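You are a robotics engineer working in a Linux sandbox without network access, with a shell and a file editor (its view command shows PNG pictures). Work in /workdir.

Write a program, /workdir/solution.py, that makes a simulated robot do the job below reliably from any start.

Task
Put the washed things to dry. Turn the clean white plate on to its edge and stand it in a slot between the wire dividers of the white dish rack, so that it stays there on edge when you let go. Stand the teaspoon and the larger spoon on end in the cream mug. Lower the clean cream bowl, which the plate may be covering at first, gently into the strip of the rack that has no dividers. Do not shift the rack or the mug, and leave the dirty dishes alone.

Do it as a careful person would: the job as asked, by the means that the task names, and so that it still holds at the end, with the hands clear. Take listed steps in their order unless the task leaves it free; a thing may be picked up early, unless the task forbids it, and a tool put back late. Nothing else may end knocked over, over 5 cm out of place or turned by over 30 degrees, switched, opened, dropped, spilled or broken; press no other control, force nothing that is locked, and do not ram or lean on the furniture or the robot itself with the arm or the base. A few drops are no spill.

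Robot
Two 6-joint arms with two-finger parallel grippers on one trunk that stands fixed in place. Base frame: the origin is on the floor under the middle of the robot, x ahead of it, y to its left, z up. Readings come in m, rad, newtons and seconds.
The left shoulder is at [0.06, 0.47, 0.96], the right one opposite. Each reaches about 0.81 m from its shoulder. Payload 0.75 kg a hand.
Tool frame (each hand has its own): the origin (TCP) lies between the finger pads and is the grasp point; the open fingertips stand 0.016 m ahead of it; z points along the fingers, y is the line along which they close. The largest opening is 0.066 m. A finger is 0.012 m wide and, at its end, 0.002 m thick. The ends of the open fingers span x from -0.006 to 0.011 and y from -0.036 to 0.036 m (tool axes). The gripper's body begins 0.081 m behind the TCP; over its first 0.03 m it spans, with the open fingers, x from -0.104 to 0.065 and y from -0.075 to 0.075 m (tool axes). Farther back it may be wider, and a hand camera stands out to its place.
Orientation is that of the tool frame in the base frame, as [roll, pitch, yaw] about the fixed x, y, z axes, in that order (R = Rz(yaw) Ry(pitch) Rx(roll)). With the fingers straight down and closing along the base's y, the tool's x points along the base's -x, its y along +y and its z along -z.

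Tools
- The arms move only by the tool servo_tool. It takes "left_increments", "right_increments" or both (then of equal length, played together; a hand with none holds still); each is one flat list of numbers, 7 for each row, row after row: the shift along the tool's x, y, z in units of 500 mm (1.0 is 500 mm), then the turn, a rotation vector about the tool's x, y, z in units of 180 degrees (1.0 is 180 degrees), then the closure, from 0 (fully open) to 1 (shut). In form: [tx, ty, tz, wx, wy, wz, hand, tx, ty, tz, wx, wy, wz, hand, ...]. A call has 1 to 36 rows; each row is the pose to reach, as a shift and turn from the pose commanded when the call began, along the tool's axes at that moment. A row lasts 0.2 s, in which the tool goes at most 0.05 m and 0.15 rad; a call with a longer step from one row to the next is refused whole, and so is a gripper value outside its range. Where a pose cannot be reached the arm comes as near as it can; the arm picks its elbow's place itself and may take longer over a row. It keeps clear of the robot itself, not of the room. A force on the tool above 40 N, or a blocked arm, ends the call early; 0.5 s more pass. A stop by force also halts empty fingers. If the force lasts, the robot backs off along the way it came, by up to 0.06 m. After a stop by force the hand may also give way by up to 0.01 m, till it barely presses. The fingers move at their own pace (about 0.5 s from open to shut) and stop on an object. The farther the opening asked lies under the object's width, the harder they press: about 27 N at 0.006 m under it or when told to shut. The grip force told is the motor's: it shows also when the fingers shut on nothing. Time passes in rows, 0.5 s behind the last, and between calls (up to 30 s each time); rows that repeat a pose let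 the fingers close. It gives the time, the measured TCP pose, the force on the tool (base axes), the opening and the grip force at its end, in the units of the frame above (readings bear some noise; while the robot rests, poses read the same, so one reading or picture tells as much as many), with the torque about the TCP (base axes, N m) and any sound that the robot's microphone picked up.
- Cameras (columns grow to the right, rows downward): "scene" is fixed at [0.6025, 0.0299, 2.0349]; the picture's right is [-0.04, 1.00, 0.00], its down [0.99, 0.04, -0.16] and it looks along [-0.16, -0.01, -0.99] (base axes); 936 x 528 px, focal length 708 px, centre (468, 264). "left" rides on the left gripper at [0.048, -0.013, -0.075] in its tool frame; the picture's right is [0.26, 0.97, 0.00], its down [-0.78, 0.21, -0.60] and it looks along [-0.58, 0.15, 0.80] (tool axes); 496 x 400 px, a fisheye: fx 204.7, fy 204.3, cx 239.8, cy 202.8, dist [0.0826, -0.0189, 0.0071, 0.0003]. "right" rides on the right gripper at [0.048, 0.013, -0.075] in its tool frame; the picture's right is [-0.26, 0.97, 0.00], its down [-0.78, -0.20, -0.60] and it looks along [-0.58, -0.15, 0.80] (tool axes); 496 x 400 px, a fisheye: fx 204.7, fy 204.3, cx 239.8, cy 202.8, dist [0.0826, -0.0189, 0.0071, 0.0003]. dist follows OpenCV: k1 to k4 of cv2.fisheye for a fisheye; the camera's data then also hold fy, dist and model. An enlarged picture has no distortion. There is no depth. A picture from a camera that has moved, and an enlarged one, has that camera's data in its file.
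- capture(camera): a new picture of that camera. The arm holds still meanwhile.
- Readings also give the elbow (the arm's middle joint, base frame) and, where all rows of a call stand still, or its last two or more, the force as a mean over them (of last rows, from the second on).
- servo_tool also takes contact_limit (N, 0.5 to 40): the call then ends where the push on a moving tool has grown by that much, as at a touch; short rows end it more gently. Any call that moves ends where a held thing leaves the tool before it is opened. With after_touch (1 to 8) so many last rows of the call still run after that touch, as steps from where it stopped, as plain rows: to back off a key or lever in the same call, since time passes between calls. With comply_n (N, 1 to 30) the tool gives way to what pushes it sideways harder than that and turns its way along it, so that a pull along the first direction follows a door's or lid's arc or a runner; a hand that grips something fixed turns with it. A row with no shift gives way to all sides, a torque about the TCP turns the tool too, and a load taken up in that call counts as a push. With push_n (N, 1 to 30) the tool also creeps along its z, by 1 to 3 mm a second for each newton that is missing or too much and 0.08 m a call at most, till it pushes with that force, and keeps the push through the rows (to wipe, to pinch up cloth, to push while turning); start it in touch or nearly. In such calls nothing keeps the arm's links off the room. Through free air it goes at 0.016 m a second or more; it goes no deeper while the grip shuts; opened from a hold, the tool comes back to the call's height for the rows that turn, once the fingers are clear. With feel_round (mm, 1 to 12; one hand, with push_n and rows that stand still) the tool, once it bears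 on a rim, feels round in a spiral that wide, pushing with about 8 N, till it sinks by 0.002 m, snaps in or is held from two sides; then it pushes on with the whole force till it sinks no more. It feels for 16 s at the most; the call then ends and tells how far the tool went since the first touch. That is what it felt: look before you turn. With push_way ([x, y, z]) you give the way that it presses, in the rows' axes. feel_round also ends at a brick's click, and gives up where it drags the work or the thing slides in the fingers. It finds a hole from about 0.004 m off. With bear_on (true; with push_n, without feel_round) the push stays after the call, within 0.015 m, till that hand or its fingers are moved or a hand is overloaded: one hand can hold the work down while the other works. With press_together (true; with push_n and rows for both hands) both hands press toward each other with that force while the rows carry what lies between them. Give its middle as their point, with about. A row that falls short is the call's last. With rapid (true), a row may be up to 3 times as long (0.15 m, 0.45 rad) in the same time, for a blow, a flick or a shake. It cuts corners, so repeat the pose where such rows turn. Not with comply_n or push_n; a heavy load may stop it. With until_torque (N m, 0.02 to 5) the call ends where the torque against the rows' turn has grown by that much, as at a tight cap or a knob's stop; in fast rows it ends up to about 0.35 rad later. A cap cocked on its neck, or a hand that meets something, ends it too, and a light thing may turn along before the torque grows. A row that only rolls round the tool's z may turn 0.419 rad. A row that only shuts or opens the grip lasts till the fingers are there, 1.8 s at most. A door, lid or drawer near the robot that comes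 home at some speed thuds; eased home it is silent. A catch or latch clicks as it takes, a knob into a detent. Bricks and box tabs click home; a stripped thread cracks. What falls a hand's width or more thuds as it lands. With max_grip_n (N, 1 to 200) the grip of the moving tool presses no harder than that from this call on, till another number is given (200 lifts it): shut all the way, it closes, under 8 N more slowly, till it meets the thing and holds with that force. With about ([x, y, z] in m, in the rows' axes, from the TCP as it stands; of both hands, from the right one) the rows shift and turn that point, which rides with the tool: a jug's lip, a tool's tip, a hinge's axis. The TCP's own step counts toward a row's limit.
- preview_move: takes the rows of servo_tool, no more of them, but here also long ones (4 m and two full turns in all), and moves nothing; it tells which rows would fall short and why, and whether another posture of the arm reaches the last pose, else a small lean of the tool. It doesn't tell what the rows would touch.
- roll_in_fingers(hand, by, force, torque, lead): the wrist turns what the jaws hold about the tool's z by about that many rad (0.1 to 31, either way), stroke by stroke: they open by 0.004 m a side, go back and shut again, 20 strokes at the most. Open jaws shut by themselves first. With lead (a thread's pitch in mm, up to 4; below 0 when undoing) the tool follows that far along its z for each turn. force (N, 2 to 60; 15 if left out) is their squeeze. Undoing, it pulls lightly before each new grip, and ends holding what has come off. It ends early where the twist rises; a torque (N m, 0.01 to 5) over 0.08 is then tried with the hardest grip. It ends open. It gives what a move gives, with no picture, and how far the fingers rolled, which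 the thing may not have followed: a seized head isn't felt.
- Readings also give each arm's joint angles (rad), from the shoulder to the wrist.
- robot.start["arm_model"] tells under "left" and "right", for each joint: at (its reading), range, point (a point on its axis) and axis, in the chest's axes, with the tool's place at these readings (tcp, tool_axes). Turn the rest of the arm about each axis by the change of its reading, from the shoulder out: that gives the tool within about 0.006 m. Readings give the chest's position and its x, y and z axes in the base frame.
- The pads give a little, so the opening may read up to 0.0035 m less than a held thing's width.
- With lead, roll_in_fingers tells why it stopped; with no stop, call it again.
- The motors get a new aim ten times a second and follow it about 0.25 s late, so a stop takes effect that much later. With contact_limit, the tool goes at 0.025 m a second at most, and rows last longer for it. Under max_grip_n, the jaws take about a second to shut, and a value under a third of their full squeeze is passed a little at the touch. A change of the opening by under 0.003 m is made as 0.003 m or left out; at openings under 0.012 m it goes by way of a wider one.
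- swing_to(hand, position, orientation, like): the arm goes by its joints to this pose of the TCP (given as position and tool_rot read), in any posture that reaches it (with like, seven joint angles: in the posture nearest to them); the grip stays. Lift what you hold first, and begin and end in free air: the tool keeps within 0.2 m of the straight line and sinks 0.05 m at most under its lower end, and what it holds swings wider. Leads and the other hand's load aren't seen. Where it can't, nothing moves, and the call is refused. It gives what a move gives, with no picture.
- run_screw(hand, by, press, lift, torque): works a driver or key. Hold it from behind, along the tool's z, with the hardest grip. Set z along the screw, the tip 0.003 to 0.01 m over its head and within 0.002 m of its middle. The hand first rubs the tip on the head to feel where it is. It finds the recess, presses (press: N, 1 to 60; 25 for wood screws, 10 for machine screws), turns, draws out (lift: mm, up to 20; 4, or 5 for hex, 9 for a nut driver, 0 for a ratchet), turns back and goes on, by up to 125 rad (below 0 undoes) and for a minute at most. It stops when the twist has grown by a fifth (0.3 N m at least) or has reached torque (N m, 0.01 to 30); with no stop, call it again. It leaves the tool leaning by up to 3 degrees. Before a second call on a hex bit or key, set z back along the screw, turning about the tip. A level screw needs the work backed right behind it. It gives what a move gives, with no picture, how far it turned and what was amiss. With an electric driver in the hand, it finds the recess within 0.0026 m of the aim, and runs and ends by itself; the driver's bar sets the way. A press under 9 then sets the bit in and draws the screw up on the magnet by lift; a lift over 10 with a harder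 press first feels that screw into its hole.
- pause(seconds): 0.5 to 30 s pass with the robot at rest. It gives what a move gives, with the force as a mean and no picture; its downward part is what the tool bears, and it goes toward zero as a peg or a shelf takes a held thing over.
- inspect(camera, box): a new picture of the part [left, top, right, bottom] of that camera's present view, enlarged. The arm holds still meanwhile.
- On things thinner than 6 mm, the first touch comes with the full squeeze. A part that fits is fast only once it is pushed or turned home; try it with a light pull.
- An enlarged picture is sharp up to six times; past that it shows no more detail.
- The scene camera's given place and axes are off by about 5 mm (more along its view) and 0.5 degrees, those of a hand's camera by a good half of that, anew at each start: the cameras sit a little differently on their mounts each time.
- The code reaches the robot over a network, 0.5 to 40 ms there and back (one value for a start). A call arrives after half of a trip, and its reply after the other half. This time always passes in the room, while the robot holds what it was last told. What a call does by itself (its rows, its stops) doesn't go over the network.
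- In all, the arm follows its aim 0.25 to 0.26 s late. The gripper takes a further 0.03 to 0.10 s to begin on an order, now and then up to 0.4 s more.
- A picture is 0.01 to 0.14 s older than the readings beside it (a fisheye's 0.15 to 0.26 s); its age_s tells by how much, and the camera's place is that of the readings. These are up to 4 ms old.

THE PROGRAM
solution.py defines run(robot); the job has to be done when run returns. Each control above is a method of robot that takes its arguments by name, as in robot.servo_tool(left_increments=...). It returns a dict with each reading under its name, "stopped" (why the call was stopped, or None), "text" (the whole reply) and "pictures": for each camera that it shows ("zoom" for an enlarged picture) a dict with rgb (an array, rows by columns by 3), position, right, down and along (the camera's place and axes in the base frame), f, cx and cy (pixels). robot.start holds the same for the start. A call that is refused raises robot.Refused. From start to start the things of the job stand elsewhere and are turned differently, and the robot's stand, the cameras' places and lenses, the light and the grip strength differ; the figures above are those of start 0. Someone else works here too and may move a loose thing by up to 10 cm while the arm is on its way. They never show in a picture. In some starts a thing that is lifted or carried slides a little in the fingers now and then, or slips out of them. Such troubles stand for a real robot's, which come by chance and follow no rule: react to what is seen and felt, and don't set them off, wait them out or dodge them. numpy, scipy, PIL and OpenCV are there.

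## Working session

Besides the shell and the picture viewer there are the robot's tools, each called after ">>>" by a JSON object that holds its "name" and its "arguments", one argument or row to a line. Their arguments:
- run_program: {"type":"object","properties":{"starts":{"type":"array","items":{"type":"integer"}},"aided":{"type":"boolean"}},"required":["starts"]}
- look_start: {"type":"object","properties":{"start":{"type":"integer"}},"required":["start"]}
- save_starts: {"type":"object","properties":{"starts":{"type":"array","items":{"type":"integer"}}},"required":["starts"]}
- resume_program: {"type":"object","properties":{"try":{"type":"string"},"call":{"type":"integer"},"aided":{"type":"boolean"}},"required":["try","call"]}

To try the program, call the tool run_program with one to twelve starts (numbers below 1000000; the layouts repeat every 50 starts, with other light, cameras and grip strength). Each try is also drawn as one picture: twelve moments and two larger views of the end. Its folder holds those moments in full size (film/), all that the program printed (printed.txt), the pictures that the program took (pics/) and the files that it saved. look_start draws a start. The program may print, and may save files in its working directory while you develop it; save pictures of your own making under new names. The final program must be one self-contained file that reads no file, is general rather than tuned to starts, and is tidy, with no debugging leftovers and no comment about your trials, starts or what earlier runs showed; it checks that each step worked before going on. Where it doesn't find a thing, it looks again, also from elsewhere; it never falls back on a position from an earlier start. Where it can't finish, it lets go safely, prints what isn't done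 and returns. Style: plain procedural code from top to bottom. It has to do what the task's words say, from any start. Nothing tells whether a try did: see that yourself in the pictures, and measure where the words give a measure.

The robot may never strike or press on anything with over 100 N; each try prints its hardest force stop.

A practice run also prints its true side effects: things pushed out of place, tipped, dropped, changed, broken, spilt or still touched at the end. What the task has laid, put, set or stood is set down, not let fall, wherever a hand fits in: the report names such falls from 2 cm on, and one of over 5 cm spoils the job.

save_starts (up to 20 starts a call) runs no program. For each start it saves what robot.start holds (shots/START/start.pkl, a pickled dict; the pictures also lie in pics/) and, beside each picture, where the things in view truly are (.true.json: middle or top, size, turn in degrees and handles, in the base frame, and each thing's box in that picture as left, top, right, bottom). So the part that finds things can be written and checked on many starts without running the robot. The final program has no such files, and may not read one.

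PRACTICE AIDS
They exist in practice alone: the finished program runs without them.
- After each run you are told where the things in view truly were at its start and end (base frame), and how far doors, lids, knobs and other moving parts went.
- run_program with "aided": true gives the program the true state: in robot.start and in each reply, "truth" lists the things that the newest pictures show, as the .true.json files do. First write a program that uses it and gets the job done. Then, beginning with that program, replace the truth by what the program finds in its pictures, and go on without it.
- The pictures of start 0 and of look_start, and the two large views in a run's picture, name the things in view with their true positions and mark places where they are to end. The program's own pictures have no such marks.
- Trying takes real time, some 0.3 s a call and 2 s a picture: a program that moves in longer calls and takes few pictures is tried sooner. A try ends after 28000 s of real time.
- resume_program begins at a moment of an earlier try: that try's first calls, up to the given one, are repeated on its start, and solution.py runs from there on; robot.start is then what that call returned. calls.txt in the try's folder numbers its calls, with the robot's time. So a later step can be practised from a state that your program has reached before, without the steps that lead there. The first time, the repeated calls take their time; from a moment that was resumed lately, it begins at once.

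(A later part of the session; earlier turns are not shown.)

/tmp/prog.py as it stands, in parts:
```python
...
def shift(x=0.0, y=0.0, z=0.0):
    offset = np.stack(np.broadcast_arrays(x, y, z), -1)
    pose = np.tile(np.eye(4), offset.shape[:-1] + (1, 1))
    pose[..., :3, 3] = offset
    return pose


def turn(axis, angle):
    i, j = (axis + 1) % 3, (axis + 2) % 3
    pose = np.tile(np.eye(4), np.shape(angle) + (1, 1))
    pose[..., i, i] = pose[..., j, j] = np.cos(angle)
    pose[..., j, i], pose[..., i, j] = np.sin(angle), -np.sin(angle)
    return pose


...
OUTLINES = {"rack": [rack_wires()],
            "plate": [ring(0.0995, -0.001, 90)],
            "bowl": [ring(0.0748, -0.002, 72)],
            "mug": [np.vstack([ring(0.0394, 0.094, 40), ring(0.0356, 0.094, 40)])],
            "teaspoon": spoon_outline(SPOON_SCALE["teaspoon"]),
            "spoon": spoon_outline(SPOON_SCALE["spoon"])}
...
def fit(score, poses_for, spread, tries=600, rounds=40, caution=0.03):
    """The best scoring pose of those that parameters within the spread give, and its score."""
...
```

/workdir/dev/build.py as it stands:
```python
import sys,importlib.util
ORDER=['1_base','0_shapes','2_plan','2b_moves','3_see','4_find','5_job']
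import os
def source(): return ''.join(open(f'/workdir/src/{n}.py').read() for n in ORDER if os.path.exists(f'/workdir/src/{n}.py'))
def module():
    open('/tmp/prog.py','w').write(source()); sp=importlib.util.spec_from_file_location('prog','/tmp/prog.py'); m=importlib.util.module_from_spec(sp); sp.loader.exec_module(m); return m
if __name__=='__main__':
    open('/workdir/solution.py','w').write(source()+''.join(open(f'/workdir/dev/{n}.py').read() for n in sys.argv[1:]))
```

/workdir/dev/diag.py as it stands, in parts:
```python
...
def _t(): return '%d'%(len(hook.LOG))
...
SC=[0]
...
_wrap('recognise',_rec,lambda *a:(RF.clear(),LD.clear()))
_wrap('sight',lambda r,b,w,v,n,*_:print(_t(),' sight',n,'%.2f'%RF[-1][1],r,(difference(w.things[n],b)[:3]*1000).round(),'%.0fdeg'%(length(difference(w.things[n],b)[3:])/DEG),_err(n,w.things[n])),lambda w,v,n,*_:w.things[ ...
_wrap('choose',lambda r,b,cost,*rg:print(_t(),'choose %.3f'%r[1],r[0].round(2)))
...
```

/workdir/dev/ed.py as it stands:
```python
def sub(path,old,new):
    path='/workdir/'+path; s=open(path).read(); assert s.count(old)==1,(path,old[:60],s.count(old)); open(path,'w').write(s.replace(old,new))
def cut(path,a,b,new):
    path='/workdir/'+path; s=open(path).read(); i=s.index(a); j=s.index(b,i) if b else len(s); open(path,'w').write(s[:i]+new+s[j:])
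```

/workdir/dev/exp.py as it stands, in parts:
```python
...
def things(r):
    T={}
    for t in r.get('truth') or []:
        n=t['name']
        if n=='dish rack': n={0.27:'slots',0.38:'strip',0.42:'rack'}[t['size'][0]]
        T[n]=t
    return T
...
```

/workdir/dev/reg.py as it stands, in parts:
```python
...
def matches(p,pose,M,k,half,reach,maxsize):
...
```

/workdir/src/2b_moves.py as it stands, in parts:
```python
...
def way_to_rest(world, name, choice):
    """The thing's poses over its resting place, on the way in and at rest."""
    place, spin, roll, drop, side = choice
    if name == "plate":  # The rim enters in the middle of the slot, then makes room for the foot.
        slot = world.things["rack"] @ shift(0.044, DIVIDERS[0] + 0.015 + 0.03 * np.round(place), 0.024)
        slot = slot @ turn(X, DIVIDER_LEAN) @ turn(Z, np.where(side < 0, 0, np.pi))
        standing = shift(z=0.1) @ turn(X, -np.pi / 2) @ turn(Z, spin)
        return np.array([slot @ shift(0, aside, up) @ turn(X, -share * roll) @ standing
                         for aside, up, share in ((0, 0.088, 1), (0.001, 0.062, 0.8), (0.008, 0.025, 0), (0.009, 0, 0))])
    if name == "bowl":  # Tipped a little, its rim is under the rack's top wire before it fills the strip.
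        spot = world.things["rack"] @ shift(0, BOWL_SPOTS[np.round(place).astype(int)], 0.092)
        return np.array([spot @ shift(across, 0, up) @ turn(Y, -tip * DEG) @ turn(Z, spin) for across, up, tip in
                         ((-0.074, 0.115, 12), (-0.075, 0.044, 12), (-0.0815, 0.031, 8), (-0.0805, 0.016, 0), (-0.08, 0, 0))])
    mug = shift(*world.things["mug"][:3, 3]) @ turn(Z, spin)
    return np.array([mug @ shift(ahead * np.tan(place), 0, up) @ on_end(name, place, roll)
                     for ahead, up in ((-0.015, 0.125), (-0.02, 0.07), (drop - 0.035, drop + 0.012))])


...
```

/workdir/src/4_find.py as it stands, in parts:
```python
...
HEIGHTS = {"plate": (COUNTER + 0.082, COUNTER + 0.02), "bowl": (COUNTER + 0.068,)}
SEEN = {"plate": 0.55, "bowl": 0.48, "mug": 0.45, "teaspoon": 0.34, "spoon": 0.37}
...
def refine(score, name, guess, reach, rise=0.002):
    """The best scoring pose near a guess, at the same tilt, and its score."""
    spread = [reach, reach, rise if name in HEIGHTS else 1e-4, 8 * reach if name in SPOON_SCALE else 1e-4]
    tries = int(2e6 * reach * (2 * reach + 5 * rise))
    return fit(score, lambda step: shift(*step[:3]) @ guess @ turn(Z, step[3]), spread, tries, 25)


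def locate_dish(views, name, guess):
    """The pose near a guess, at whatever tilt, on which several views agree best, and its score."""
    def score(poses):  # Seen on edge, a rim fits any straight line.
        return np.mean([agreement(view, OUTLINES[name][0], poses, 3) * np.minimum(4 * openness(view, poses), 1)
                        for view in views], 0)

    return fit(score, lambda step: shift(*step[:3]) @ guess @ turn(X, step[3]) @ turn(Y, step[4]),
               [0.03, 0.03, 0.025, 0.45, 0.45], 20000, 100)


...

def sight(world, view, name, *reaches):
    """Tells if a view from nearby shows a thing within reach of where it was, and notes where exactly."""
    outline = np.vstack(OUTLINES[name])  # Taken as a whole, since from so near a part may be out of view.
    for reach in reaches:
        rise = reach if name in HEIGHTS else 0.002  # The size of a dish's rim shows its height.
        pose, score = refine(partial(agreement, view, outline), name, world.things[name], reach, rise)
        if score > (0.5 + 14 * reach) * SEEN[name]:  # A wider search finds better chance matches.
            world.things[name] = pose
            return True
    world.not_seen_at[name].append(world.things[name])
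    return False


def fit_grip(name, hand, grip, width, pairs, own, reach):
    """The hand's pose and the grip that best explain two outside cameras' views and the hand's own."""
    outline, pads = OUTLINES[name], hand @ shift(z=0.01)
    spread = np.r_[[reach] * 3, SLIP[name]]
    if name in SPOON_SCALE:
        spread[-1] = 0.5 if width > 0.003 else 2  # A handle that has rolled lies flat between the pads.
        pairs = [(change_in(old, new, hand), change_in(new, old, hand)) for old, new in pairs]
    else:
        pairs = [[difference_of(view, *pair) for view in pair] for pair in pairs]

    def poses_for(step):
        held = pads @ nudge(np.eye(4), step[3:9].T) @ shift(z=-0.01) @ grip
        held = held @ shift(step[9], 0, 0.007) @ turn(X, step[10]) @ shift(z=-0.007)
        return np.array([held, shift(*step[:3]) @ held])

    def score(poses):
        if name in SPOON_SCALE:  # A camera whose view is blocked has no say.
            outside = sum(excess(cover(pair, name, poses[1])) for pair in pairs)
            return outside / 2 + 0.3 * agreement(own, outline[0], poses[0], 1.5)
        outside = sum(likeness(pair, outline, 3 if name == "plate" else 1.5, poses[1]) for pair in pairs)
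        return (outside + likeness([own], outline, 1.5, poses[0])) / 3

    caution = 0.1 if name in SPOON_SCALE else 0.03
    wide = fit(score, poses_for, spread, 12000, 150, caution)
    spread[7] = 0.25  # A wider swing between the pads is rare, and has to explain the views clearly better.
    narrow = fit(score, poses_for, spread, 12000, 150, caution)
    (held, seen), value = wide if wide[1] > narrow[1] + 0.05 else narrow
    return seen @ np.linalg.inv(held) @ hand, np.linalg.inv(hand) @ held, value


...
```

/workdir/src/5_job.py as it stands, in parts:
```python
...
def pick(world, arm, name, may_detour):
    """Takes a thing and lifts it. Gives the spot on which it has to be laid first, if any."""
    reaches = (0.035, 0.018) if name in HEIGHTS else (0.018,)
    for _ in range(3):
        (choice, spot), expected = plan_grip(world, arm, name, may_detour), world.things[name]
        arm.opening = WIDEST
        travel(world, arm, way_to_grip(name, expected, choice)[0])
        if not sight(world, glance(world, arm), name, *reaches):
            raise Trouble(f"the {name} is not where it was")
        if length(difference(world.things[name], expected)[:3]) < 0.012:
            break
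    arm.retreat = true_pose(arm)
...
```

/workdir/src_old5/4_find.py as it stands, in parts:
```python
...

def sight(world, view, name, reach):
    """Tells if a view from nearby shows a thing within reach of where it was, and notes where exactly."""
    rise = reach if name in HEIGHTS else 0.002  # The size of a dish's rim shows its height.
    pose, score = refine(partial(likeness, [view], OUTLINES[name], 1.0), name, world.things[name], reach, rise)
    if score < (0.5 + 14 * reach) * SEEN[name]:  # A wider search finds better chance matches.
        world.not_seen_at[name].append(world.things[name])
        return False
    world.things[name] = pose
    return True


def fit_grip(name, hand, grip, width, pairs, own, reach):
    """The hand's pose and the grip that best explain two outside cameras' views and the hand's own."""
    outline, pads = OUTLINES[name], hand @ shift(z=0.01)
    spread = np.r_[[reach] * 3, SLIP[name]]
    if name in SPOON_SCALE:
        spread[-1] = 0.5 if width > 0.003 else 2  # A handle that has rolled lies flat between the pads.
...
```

```bash
cd /workdir && python3 - <<'E'
import sys; sys.path.insert(0,'dev')
from ed import *
cut('src/4_find.py','def sight(','def fit_grip','''def sight(world, view, name, reach):
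    """Tells if a view from nearby shows a thing within reach of where it was, and notes where exactly."""
    score = partial(agreement, view, np.vstack(OUTLINES[name]))  # From so near, a part may be out of view.
    guess = world.things[name]
    if name == "plate":  # It is seen at a flat angle, where a slight error in the camera's tilt tells.
        pose, value = fit(score, partial(tipped, guess), [reach] * 3 + [0.03 + 2 * reach] * 2, 20000, 80)
    else:
        pose, value = refine(score, name, guess, reach, reach if name == "bowl" else 0.002)
    if value < (0.5 + 14 * reach) * SEEN[name]:  # A wider search finds better chance matches.
        world.not_seen_at[name].append(guess)
        return False
    world.things[name] = pose
    return True


''')
sub('src/4_find.py','''def locate_dish(''','''def tipped(pose, step):
    return shift(*step[:3]) @ pose @ turn(X, step[3]) @ turn(Y, step[4])


def locate_dish(''')
sub('src/4_find.py','''    return fit(score, lambda step: shift(*step[:3]) @ guess @ turn(X, step[3]) @ turn(Y, step[4]),
               [0.03, 0.03, 0.025, 0.45, 0.45], 20000, 100)''','''    return fit(score, partial(tipped, guess), [0.03, 0.03, 0.025, 0.45, 0.45], 20000, 100)''')
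sub('src/5_job.py','''    reaches = (0.035, 0.018) if name in HEIGHTS else (0.018,)
''','')
sub('src/5_job.py','name, *reaches):','name, 0.035 if name == "plate" else 0.018):')
sub('src/2b_moves.py','((0, 0.088, 1),','((0, 0.1, 1),')
sub('dev/diag.py',"print(_t(),' sight',n,'%.2f'%RF[-1][1]","print(_t(),' sight',n,'%.2f'%SC[0]")
E
python3 dev/build.py diag
```

```text
(no output)
```

>>> {"name": "run_program", "arguments": {
  "starts": [68,61,100,101,102,103,104,105],
  "aided": true
}}

```text
start 68: the program ran to its end; ended at 718 s after 535 calls; force stops 0; side effects: none; picture: runs/034_start68/film.png
truly, at the start (base frame, m): side plate middle [0.46, 0.33, 0.972], turned -90.0 degrees; dish rack top [0.433, -0.019, 0.924], turned -86.0 degrees; teaspoon middle [0.37, -0.37, 0.907], turned -180.0 degrees; spoon middle [0.309, -0.395, 0.909], turned -180.0 degrees; cereal bowl middle [0.46, 0.33, 0.934], turned -90.0 degrees; dish rack top [0.305, -0.068, 0.924], turned -86.0 degrees; spray bottle trigger middle [0.364, 0.611, 1.125], turned to -0.0 degrees (shut 0.0, open 20.0); spray bottle middle [0.4, 0.605, 1.035], turned -10.0 degrees; mug middle [0.493, -0.469, 0.947], turned 172.0 degrees; kitchen scale tare button middle [0.299, 0.715, 0.919], slid to -0.0 (shut 0.0, open 0.002); kitchen scale middle [0.385, 0.77, 0.909], turned -90.0 degrees; front ring knob middle [0.613, -0.409, 0.913], turned to 0.0 degrees (shut 0.0, open 270.0); kettle switch middle [0.596, 0.668, 0.938], turned to 0.0 degrees (shut 0.0, open 14.0); dish cloth middle [0.39, -0.797, 0.904], its own corners [[0.253, -0.68, 0.903], [0.267, -0.931, 0.904], [0.526, -0.917, 0.905], [0.509, -0.661, 0.903]], 100% lying open; back ring knob middle [0.613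, -0.289, 0.913], turned to 0.0 degrees (shut 0.0, open 270.0)
truly, at the end (base frame, m): side plate middle [0.408, 0.093, 1.016], turned -4.0 degrees; dish rack top [0.431, -0.018, 0.925], turned -86.0 degrees; teaspoon middle [0.525, -0.451, 0.973], turned -90.0 degrees; drying mug top [0.511, -0.471, 0.907], turned 172.0 degrees; spoon middle [0.533, -0.487, 0.983], turned 151.0 degrees; cereal bowl middle [0.319, -0.128, 0.966], turned 142.0 degrees; dish rack top [0.303, -0.067, 0.919], turned -86.0 degrees; spray bottle trigger middle [0.364, 0.611, 1.125], turned to -0.0 degrees (shut 0.0, open 20.0); mug middle [0.493, -0.469, 0.947], turned 172.0 degrees; spray bottle middle [0.4, 0.605, 1.035], turned -10.0 degrees; dishwasher program dial middle [0.263, -0.463, 0.782], turned to 0.0 degrees (shut 0.0, open 240.0); front ring knob middle [0.613, -0.409, 0.913], turned to 0.0 degrees (shut 0.0, open 270.0)
truly, parts that move: spray bottle trigger turns from 0 (shut) to 20 (open) degrees: -0 at the start, -0 to -0 on the way, -0 at the end; kitchen scale tare button slides from 0 (shut) to 2 (open) mm: -0 at the start, -0 to -0 on the way, -0 at the end; front ring knob turns from 0 (shut) to 270 (open) degrees: 0 at the start, 0 to 0 on the way, 0 at the end; kettle switch turns from 0 (shut) to 14 (open) degrees: 0 at the start, 0 to 0 on the way, 0 at the end; back ring knob turns from 0 (shut) to 270 (open) degrees: 0 at the start, 0 to 0 on the way, 0 at the end; dishwasher program dial turns from 0 (shut) to 240 (open) degrees: 0 at the start, 0 to 0 on the way, 0 at the end; cooker hood light button slides from 0 (shut) to 2 (open) mm: -0 at the start, -0 to -0 on the way, -0 at the end; cooker hood low fan button slides from 0 (shut) to 2 (open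) mm: -0 at the start, -0 to -0 on the way, -0 at the end

start 61: the program ran to its end; ended at 713 s after 515 calls; force stops 0; side effects: none; picture: runs/034_start61/film.png
truly, at the start (base frame, m): side plate middle [0.46, 0.33, 0.972], turned -90.0 degrees; dish rack top [0.376, 0.097, 0.913], turned 0.0 degrees; teaspoon middle [0.309, -0.33, 0.907], turned -14.0 degrees; spoon middle [0.309, -0.395, 0.909], turned -180.0 degrees; dish rack top [0.416, -0.034, 0.915], turned 0.0 degrees; spray bottle trigger middle [0.364, 0.611, 1.125], turned to -0.0 degrees (shut 0.0, open 20.0); spray bottle middle [0.4, 0.605, 1.035], turned -10.0 degrees; mug middle [0.508, -0.36, 0.947], turned -81.0 degrees; kitchen scale tare button middle [0.299, 0.715, 0.919], slid to -0.0 (shut 0.0, open 0.002); kitchen scale middle [0.385, 0.77, 0.909], turned -90.0 degrees; front ring knob middle [0.613, -0.409, 0.913], turned to 0.0 degrees (shut 0.0, open 270.0); kettle switch middle [0.596, 0.668, 0.938], turned to 0.0 degrees (shut 0.0, open 14.0); dish cloth middle [0.39, -0.797, 0.904], its own corners [[0.253, -0.68, 0.903], [0.267, -0.931, 0.904], [0.526, -0.917, 0.905], [0.509, -0.661, 0.903]], 100% lying open; back ring knob middle [0.613, -0.289, 0.913], turned to 0.0 degrees (shut 0.0, open 270.0)
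truly, at the end (base frame, m): side plate middle [0.471, 0.096, 1.014], turned 92.0 degrees; dish rack top [0.374, 0.099, 0.913], turned 0.0 degrees; teaspoon middle [0.505, -0.326, 0.966], turned -42.0 degrees; drying mug top [0.505, -0.342, 0.907], turned -81.0 degrees; spoon middle [0.531, -0.335, 0.983], turned -173.0 degrees; cereal bowl middle [0.374, -0.027, 0.947], turned -137.0 degrees; dish rack top [0.413, -0.032, 0.915], turned 0.0 degrees; spray bottle middle [0.4, 0.605, 1.035], turned -10.0 degrees; mug middle [0.508, -0.36, 0.947], turned -81.0 degrees; front ring knob middle [0.613, -0.409, 0.913], turned to 0.0 degrees (shut 0.0, open 270.0); kettle switch middle [0.596, 0.668, 0.938], turned to 0.0 degrees (shut 0.0, open 14.0); back ring knob middle [0.613, -0.289, 0.913], turned to 0.0 degrees (shut 0.0, open 270.0); kitchen scale middle [0.385, 0.77, 0.909], turned -90.0 degrees
truly, parts that move: spray bottle trigger turns from 0 (shut) to 20 (open) degrees: -0 at the start, -0 to -0 on the way, -0 at the end; kitchen scale tare button slides from 0 (shut) to 2 (open) mm: -0 at the start, -0 to -0 on the way, -0 at the end; front ring knob turns from 0 (shut) to 270 (open) degrees: 0 at the start, 0 to 0 on the way, 0 at the end; kettle switch turns from 0 (shut) to 14 (open) degrees: 0 at the start, 0 to 0 on the way, 0 at the end; back ring knob turns from 0 (shut) to 270 (open) degrees: 0 at the start, 0 to 0 on the way, 0 at the end; dishwasher program dial turns from 0 (shut) to 240 (open) degrees: 0 at the start, 0 to 0 on the way, 0 at the end; kettle lid turns from 0 (shut) to 82 (open) degrees: -0 at the start, -0 to -0 on the way, -0 at the end; top drawer slides from 0 (shut) to 475 (open) mm: 0 at the start, 0 to 0 on the way,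 0 at the end

start 100: the program ran to its end; ended at 685 s after 554 calls; force stops 0; side effects: none; picture: runs/034_start100/film.png
truly, at the start (base frame, m): side plate middle [0.56, 0.38, 0.972], turned -90.0 degrees; teaspoon middle [0.427, -0.264, 0.907], turned -172.0 degrees; drying mug top [0.603, -0.372, 0.907], turned -88.0 degrees; spoon middle [0.409, -0.345, 0.909], turned -180.0 degrees; cereal bowl middle [0.56, 0.38, 0.934], turned -90.0 degrees; dish rack top [0.417, 0.0, 0.924], turned -90.0 degrees; mug middle [0.604, -0.39, 0.947], turned -88.0 degrees; dishwasher program dial middle [0.363, -0.413, 0.782], turned to 0.0 degrees (shut 0.0, open 240.0); dish rack middle [0.5, 0.0, 0.963], turned -90.0 degrees; dish cloth middle [0.49, -0.747, 0.904], its own corners [[0.353, -0.63, 0.903], [0.367, -0.881, 0.904], [0.626, -0.867, 0.905], [0.609, -0.611, 0.903]], 100% lying open
truly, at the end (base frame, m): side plate middle [0.542, 0.147, 1.021], turned -11.0 degrees; dish rack top [0.548, 0.04, 0.924], turned -90.0 degrees; teaspoon middle [0.612, -0.357, 0.966], turned -174.0 degrees; drying mug top [0.603, -0.372, 0.907], turned -88.0 degrees; spoon middle [0.62, -0.393, 0.983], turned 123.0 degrees; cereal bowl middle [0.422, -0.032, 0.958], turned -171.0 degrees; dish rack top [0.417, 0.0, 0.924], turned -90.0 degrees; spray bottle trigger middle [0.464, 0.661, 1.125], turned to -0.0 degrees (shut 0.0, open 20.0); spray bottle middle [0.5, 0.655, 1.035], turned -10.0 degrees; mug middle [0.604, -0.39, 0.947], turned -88.0 degrees; front ring knob middle [0.713, -0.359, 0.913], turned to 0.0 degrees (shut 0.0, open 270.0); dishwasher program dial middle [0.363, -0.413, 0.782], turned to 0.0 degrees (shut 0.0,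 open 240.0)
truly, parts that move: dishwasher program dial turns from 0 (shut) to 240 (open) degrees: 0 at the start, 0 to 0 on the way, 0 at the end; spray bottle trigger turns from 0 (shut) to 20 (open) degrees: -0 at the start, -0 to -0 on the way, -0 at the end; front ring knob turns from 0 (shut) to 270 (open) degrees: 0 at the start, 0 to 0 on the way, 0 at the end; kitchen scale tare button slides from 0 (shut) to 2 (open) mm: -0 at the start, -0 to -0 on the way, -0 at the end; top drawer slides from 0 (shut) to 475 (open) mm: 0 at the start, 0 to 0 on the way, 0 at the end; kettle switch turns from 0 (shut) to 14 (open) degrees: 0 at the start, 0 to 0 on the way, 0 at the end; second drawer slides from 0 (shut) to 475 (open) mm: 0 at the start, 0 to 0 on the way, 0 at the end; back ring knob turns from 0 (shut) to 270 (open) degrees: 0 at the start, 0 to 0 on the way, 0 at the end

start 101: the program ran to its end; ended at 750 s after 577 calls; force stops 0; side effects: none; picture: runs/034_start101/film.png
truly, at the start (base frame, m): side plate middle [0.46, 0.38, 0.972], turned -90.0 degrees; dish rack top [0.351, -0.044, 0.924], turned 85.0 degrees; teaspoon middle [0.37, -0.32, 0.907], turned -180.0 degrees; drying mug top [0.48, -0.3, 0.907], turned -90.0 degrees; spoon middle [0.309, -0.345, 0.909], turned -180.0 degrees; cereal bowl middle [0.46, 0.38, 0.934], turned -90.0 degrees; dish rack top [0.485, -0.015, 0.924], turned 85.0 degrees; spray bottle trigger middle [0.364, 0.661, 1.125], turned to -0.0 degrees (shut 0.0, open 20.0); spray bottle middle [0.4, 0.655, 1.035], turned -10.0 degrees; mug middle [0.48, -0.318, 0.947], turned -90.0 degrees; kitchen scale tare button middle [0.299, 0.765, 0.919], slid to -0.0 (shut 0.0,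 open 0.002); dish cloth middle [0.39, -0.747, 0.904], its own corners [[0.253, -0.63, 0.903], [0.267, -0.881, 0.904], [0.526, -0.867, 0.905], [0.509, -0.611, 0.903]], 100% lying open; front ring knob middle [0.613, -0.359, 0.913], turned to 0.0 degrees (shut 0.0, open 270.0); kitchen scale middle [0.385, 0.82, 0.909], turned -90.0 degrees; kettle switch middle [0.596, 0.718, 0.938], turned to 0.0 degrees (shut 0.0, open 14.0)
truly, at the end (base frame, m): side plate middle [0.373, -0.042, 1.022], turned -6.0 degrees; dish rack top [0.354, -0.043, 0.924], turned 84.0 degrees; teaspoon middle [0.481, -0.276, 0.972], turned -101.0 degrees; drying mug top [0.48, -0.3, 0.907], turned -90.0 degrees; spoon middle [0.468, -0.274, 0.984], turned -80.0 degrees; cereal bowl middle [0.494, 0.106, 0.958], turned -114.0 degrees; dish rack top [0.488, -0.016, 0.924], turned 84.0 degrees; spray bottle trigger middle [0.364, 0.661, 1.125], turned to -0.0 degrees (shut 0.0, open 20.0); mug middle [0.48, -0.318, 0.947], turned -90.0 degrees; spray bottle middle [0.4, 0.655, 1.035], turned -10.0 degrees; front ring knob middle [0.613, -0.359, 0.913], turned to 0.0 degrees (shut 0.0, open 270.0); cooker hood low fan button middle [0.604, -0.428, 1.562], slid to -0.0 (shut 0.0, open 0.002); cooker hood high fan button middle [0.604, -0.463, 1.562], slid to -0.0 (shut 0.0, open 0.002); cooker hood light button middle [0.604, -0.378, 1.562], slid to -0.0 (shut 0.0, open 0.002)
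truly, parts that move: spray bottle trigger turns from 0 (shut) to 20 (open) degrees: -0 at the start, -0 to -0 on the way, -0 at the end; kitchen scale tare button slides from 0 (shut) to 2 (open) mm: -0 at the start, -0 to -0 on the way, -0 at the end; front ring knob turns from 0 (shut) to 270 (open) degrees: 0 at the start, 0 to 0 on the way, 0 at the end; kettle switch turns from 0 (shut) to 14 (open) degrees: 0 at the start, 0 to 0 on the way, 0 at the end; back ring knob turns from 0 (shut) to 270 (open) degrees: 0 at the start, 0 to 0 on the way, 0 at the end; cooker hood low fan button slides from 0 (shut) to 2 (open) mm: -0 at the start, -0 to -0 on the way, -0 at the end; cooker hood high fan button slides from 0 (shut) to 2 (open) mm: -0 at the start, -0 to -0 on the way, -0 at the end; cooker hood light button slides from 0 (shut) to 2 (open) mm: -0 at the start, -0 to -0 on the way, -0 at the end

start 102: the program ran to its end; ended at 1034 s after 681 calls; force stops 0; side effects: cereal bowl was dropped, not set down; picture: runs/034_start102/film.png
truly, at the start (base frame, m): side plate middle [0.46, 0.38, 0.972], turned -90.0 degrees; dish rack top [0.448, 0.04, 0.924], turned -90.0 degrees; teaspoon middle [0.322, -0.436, 0.907], turned -151.0 degrees; drying mug top [0.48, -0.3, 0.907], turned -90.0 degrees; spoon middle [0.309, -0.345, 0.909], turned -180.0 degrees; dish rack top [0.317, 0.0, 0.924], turned -90.0 degrees; spray bottle middle [0.4, 0.655, 1.035], turned -10.0 degrees; mug middle [0.48, -0.318, 0.947], turned -90.0 degrees; kitchen scale tare button middle [0.299, 0.765, 0.919], slid to -0.0 (shut 0.0, open 0.002); dish cloth middle [0.39, -0.747, 0.904], its own corners [[0.253, -0.63, 0.903], [0.267, -0.881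, 0.904], [0.526, -0.867, 0.905], [0.509, -0.611, 0.903]], 100% lying open; front ring knob middle [0.613, -0.359, 0.913], turned to 0.0 degrees (shut 0.0, open 270.0); kitchen scale middle [0.385, 0.82, 0.909], turned -90.0 degrees; kettle switch middle [0.596, 0.718, 0.938], turned to 0.0 degrees (shut 0.0, open 14.0)
truly, at the end (base frame, m): side plate middle [0.448, 0.115, 1.02], turned -8.0 degrees; dish rack top [0.448, 0.038, 0.924], turned -90.0 degrees; teaspoon middle [0.492, -0.279, 0.972], turned -119.0 degrees; drying mug top [0.48, -0.3, 0.907], turned -90.0 degrees; spoon middle [0.507, -0.307, 0.983], turned 175.0 degrees; cereal bowl middle [0.399, 0.282, 0.934], turned -135.0 degrees; dish rack top [0.317, -0.002, 0.924], turned -90.0 degrees; mug middle [0.48, -0.318, 0.947], turned -90.0 degrees; spray bottle middle [0.4, 0.655, 1.035], turned -10.0 degrees; front ring knob middle [0.613, -0.359, 0.913], turned to 0.0 degrees (shut 0.0, open 270.0); cooker hood low fan button middle [0.604, -0.428, 1.562], slid to -0.0 (shut 0.0, open 0.002); cooker hood light button middle [0.604, -0.378, 1.562], slid to -0.0 (shut 0.0, open 0.002); cooker hood high fan button middle [0.604, -0.463, 1.562], slid to -0.0 (shut 0.0, open 0.002)
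truly, parts that move: kitchen scale tare button slides from 0 (shut) to 2 (open) mm: -0 at the start, -0 to -0 on the way, -0 at the end; front ring knob turns from 0 (shut) to 270 (open) degrees: 0 at the start, 0 to 0 on the way, 0 at the end; kettle switch turns from 0 (shut) to 14 (open) degrees: 0 at the start, 0 to 0 on the way, 0 at the end; dishwasher program dial turns from 0 (shut) to 240 (open) degrees: 0 at the start, 0 to 0 on the way, 0 at the end; spray bottle trigger turns from 0 (shut) to 20 (open) degrees: -0 at the start, -0 to -0 on the way, -0 at the end; back ring knob turns from 0 (shut) to 270 (open) degrees: 0 at the start, 0 to 0 on the way, 0 at the end; top drawer slides from 0 (shut) to 475 (open) mm: 0 at the start, 0 to 0 on the way, 0 at the end; second drawer slides from 0 (shut) to 475 (open) mm: 0 at the start, 0 to 0 on the way, 0 at the end

start 103: the program ran to its end; ended at 978 s after 754 calls; force stops 0; side effects: none; picture: runs/034_start103/film.png
truly, at the start (base frame, m): side plate middle [0.46, 0.33, 0.972], turned -90.0 degrees; dish rack top [0.448, -0.01, 0.924], turned -90.0 degrees; teaspoon middle [0.325, -0.309, 0.907], turned -15.0 degrees; drying mug top [0.506, -0.409, 0.907], turned 88.0 degrees; spoon middle [0.309, -0.395, 0.909], turned -180.0 degrees; cereal bowl middle [0.46, 0.33, 0.934], turned -90.0 degrees; dish rack top [0.317, -0.05, 0.924], turned -90.0 degrees; spray bottle trigger middle [0.364, 0.611, 1.125], turned to -0.0 degrees (shut 0.0, open 20.0); spray bottle middle [0.4, 0.605, 1.035], turned -10.0 degrees; mug middle [0.507, -0.391, 0.947], turned 88.0 degrees; kitchen scale tare button middle [0.299, 0.715, 0.919], slid to -0.0 (shut 0.0, open 0.002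); dishwasher program dial middle [0.263, -0.463, 0.782], turned to 0.0 degrees (shut 0.0, open 240.0); dishwasher power button middle [0.272, -0.405, 0.776], slid to -0.0 (shut 0.0, open 0.002); kitchen scale middle [0.385, 0.77, 0.909], turned -90.0 degrees; front ring knob middle [0.613, -0.409, 0.913], turned to 0.0 degrees (shut 0.0, open 270.0); kettle switch middle [0.596, 0.668, 0.938], turned to 0.0 degrees (shut 0.0, open 14.0)
truly, at the end (base frame, m): side plate middle [0.446, 0.096, 1.02], turned -8.0 degrees; dish rack top [0.448, -0.012, 0.924], turned -90.0 degrees; teaspoon middle [0.49, -0.406, 0.965], turned -52.0 degrees; drying mug top [0.506, -0.409, 0.907], turned 88.0 degrees; spoon middle [0.505, -0.379, 0.985], turned -77.0 degrees; cereal bowl middle [0.323, -0.077, 0.958], turned 179.0 degrees; dish rack top [0.317, -0.051, 0.924], turned -90.0 degrees; spray bottle trigger middle [0.364, 0.611, 1.125], turned to -0.0 degrees (shut 0.0, open 20.0); mug middle [0.507, -0.391, 0.947], turned 88.0 degrees; spray bottle middle [0.4, 0.605, 1.035], turned -10.0 degrees; front ring knob middle [0.613, -0.409, 0.913], turned to 0.0 degrees (shut 0.0, open 270.0); cooker hood low fan button middle [0.604, -0.479, 1.562], slid to -0.0 (shut 0.0, open 0.002); cooker hood light button middle [0.604, -0.429, 1.562], slid to -0.0 (shut 0.0, open 0.002); cooker hood high fan button middle [0.604, -0.514, 1.562], slid to -0.0 (shut 0.0, open 0.002); dishwasher program dial middle [0.263, -0.463, 0.782], turned to 0.0 degrees (shut 0.0, open 240.0)
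truly, parts that move: spray bottle trigger turns from 0 (shut) to 20 (open) degrees: -0 at the start, -0 to -0 on the way, -0 at the end; kitchen scale tare button slides from 0 (shut) to 2 (open) mm: -0 at the start, -0 to -0 on the way, -0 at the end; dishwasher program dial turns from 0 (shut) to 240 (open) degrees: 0 at the start, 0 to 0 on the way, 0 at the end; dishwasher power button slides from 0 (shut) to 2 (open) mm: -0 at the start, -0 to -0 on the way, -0 at the end; front ring knob turns from 0 (shut) to 270 (open) degrees: 0 at the start, 0 to 0 on the way, 0 at the end; kettle switch turns from 0 (shut) to 14 (open) degrees: 0 at the start, 0 to 0 on the way, 0 at the end; back ring knob turns from 0 (shut) to 270 (open) degrees: 0 at the start, 0 to 0 on the way, 0 at the end; cooker hood light button slides from 0 (shut) to 2 (open) mm: -0 at the start, -0 to -0 on the way, -0 at the end

start 104: the program ran to its end; ended at 714 s after 537 calls; force stops 0; side effects: none; picture: runs/034_start104/film.png
truly, at the start (base frame, m): side plate middle [0.46, 0.43, 0.972], turned -90.0 degrees; dish rack top [0.448, 0.09, 0.924], turned -90.0 degrees; teaspoon middle [0.339, -0.353, 0.907], turned -4.0 degrees; drying mug top [0.509, -0.291, 0.907], turned -175.0 degrees; spoon middle [0.309, -0.295, 0.909], turned -180.0 degrees; dish rack top [0.317, 0.05, 0.924], turned -90.0 degrees; dish rack middle [0.4, 0.05, 0.963], turned -90.0 degrees; mug middle [0.491, -0.293, 0.947], turned -175.0 degrees; dish cloth middle [0.39, -0.697, 0.904], its own corners [[0.253, -0.58, 0.903], [0.267, -0.831, 0.904], [0.526, -0.817, 0.905], [0.509, -0.561, 0.903]], 100% lying open; front ring knob middle [0.613, -0.309, 0.913], turned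 to 0.0 degrees (shut 0.0, open 270.0)
truly, at the end (base frame, m): side plate middle [0.441, 0.167, 1.021], turned -10.0 degrees; dish rack top [0.448, 0.09, 0.924], turned -90.0 degrees; teaspoon middle [0.503, -0.272, 0.97], turned -73.0 degrees; drying mug top [0.509, -0.291, 0.907], turned -175.0 degrees; spoon middle [0.511, -0.264, 0.983], turned -81.0 degrees; cereal bowl middle [0.323, -0.072, 0.958], turned -143.0 degrees; dish rack top [0.317, 0.05, 0.924], turned -90.0 degrees; spray bottle middle [0.4, 0.705, 1.035], turned -10.0 degrees; mug middle [0.491, -0.293, 0.947], turned -175.0 degrees; front ring knob middle [0.613, -0.309, 0.913], turned to 0.0 degrees (shut 0.0, open 270.0)
truly, parts that move: front ring knob turns from 0 (shut) to 270 (open) degrees: 0 at the start, 0 to 0 on the way, 0 at the end; dishwasher program dial turns from 0 (shut) to 240 (open) degrees: 0 at the start, 0 to 0 on the way, 0 at the end; spray bottle trigger turns from 0 (shut) to 20 (open) degrees: -0 at the start, -0 to -0 on the way, -0 at the end; back ring knob turns from 0 (shut) to 270 (open) degrees: 0 at the start, 0 to 0 on the way, 0 at the end; kitchen scale tare button slides from 0 (shut) to 2 (open) mm: -0 at the start, -0 to -0 on the way, -0 at the end; top drawer slides from 0 (shut) to 475 (open) mm: 0 at the start, 0 to 0 on the way, 0 at the end; second drawer slides from 0 (shut) to 475 (open) mm: 0 at the start, 0 to 0 on the way, 0 at the end; kettle switch turns from 0 (shut) to 14 (open) degrees: 0 at the start, 0 to 0 on the way, 0 at the end

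start 105: the program ran to its end; ended at 714 s after 515 calls; force stops 0; side effects: none; picture: runs/034_start105/film.png
truly, at the start (base frame, m): side plate middle [0.46, 0.43, 0.972], turned -90.0 degrees; dish rack top [0.448, 0.09, 0.924], turned -90.0 degrees; teaspoon middle [0.395, -0.385, 0.907], turned 169.0 degrees; drying mug top [0.48, -0.25, 0.907], turned -90.0 degrees; spoon middle [0.309, -0.295, 0.909], turned -180.0 degrees; dish rack top [0.317, 0.05, 0.924], turned -90.0 degrees; dish rack middle [0.4, 0.05, 0.963], turned -90.0 degrees; dish cloth middle [0.39, -0.697, 0.904], its own corners [[0.253, -0.58, 0.903], [0.267, -0.831, 0.904], [0.526, -0.817, 0.905], [0.509, -0.561, 0.903]], 100% lying open; mug middle [0.48, -0.268, 0.947], turned -90.0 degrees; front ring knob middle [0.613, -0.309, 0.913], turned to 0.0 degrees (shut 0.0, open 270.0)
truly, at the end (base frame, m): side plate middle [0.453, 0.163, 1.02], turned -8.0 degrees; dish rack top [0.447, 0.086, 0.924], turned -91.0 degrees; teaspoon middle [0.499, -0.242, 0.971], turned -130.0 degrees; drying mug top [0.48, -0.25, 0.907], turned -90.0 degrees; spoon middle [0.497, -0.273, 0.984], turned 141.0 degrees; cereal bowl middle [0.32, -0.078, 0.958], turned -136.0 degrees; dish rack top [0.315, 0.047, 0.924], turned -91.0 degrees; spray bottle trigger middle [0.364, 0.711, 1.125], turned to -0.0 degrees (shut 0.0, open 20.0); spray bottle middle [0.4, 0.705, 1.035], turned -10.0 degrees; mug middle [0.48, -0.268, 0.947], turned -90.0 degrees; front ring knob middle [0.613, -0.309, 0.913], turned to 0.0 degrees (shut 0.0, open 270.0)
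truly, parts that move: front ring knob turns from 0 (shut) to 270 (open) degrees: 0 at the start, 0 to 0 on the way, 0 at the end; dishwasher program dial turns from 0 (shut) to 240 (open) degrees: 0 at the start, 0 to 0 on the way, 0 at the end; spray bottle trigger turns from 0 (shut) to 20 (open) degrees: -0 at the start, -0 to -0 on the way, -0 at the end; back ring knob turns from 0 (shut) to 270 (open) degrees: 0 at the start, 0 to 0 on the way, 0 at the end; kitchen scale tare button slides from 0 (shut) to 2 (open) mm: -0 at the start, -0 to -0 on the way, -0 at the end; top drawer slides from 0 (shut) to 475 (open) mm: 0 at the start, 0 to 0 on the way, 0 at the end; second drawer slides from 0 (shut) to 475 (open) mm: 0 at the start, 0 to 0 on the way, 0 at the end; kettle switch turns from 0 (shut) to 14 (open) degrees: 0 at the start, 0 to 0 on the way, 0 at the end
```

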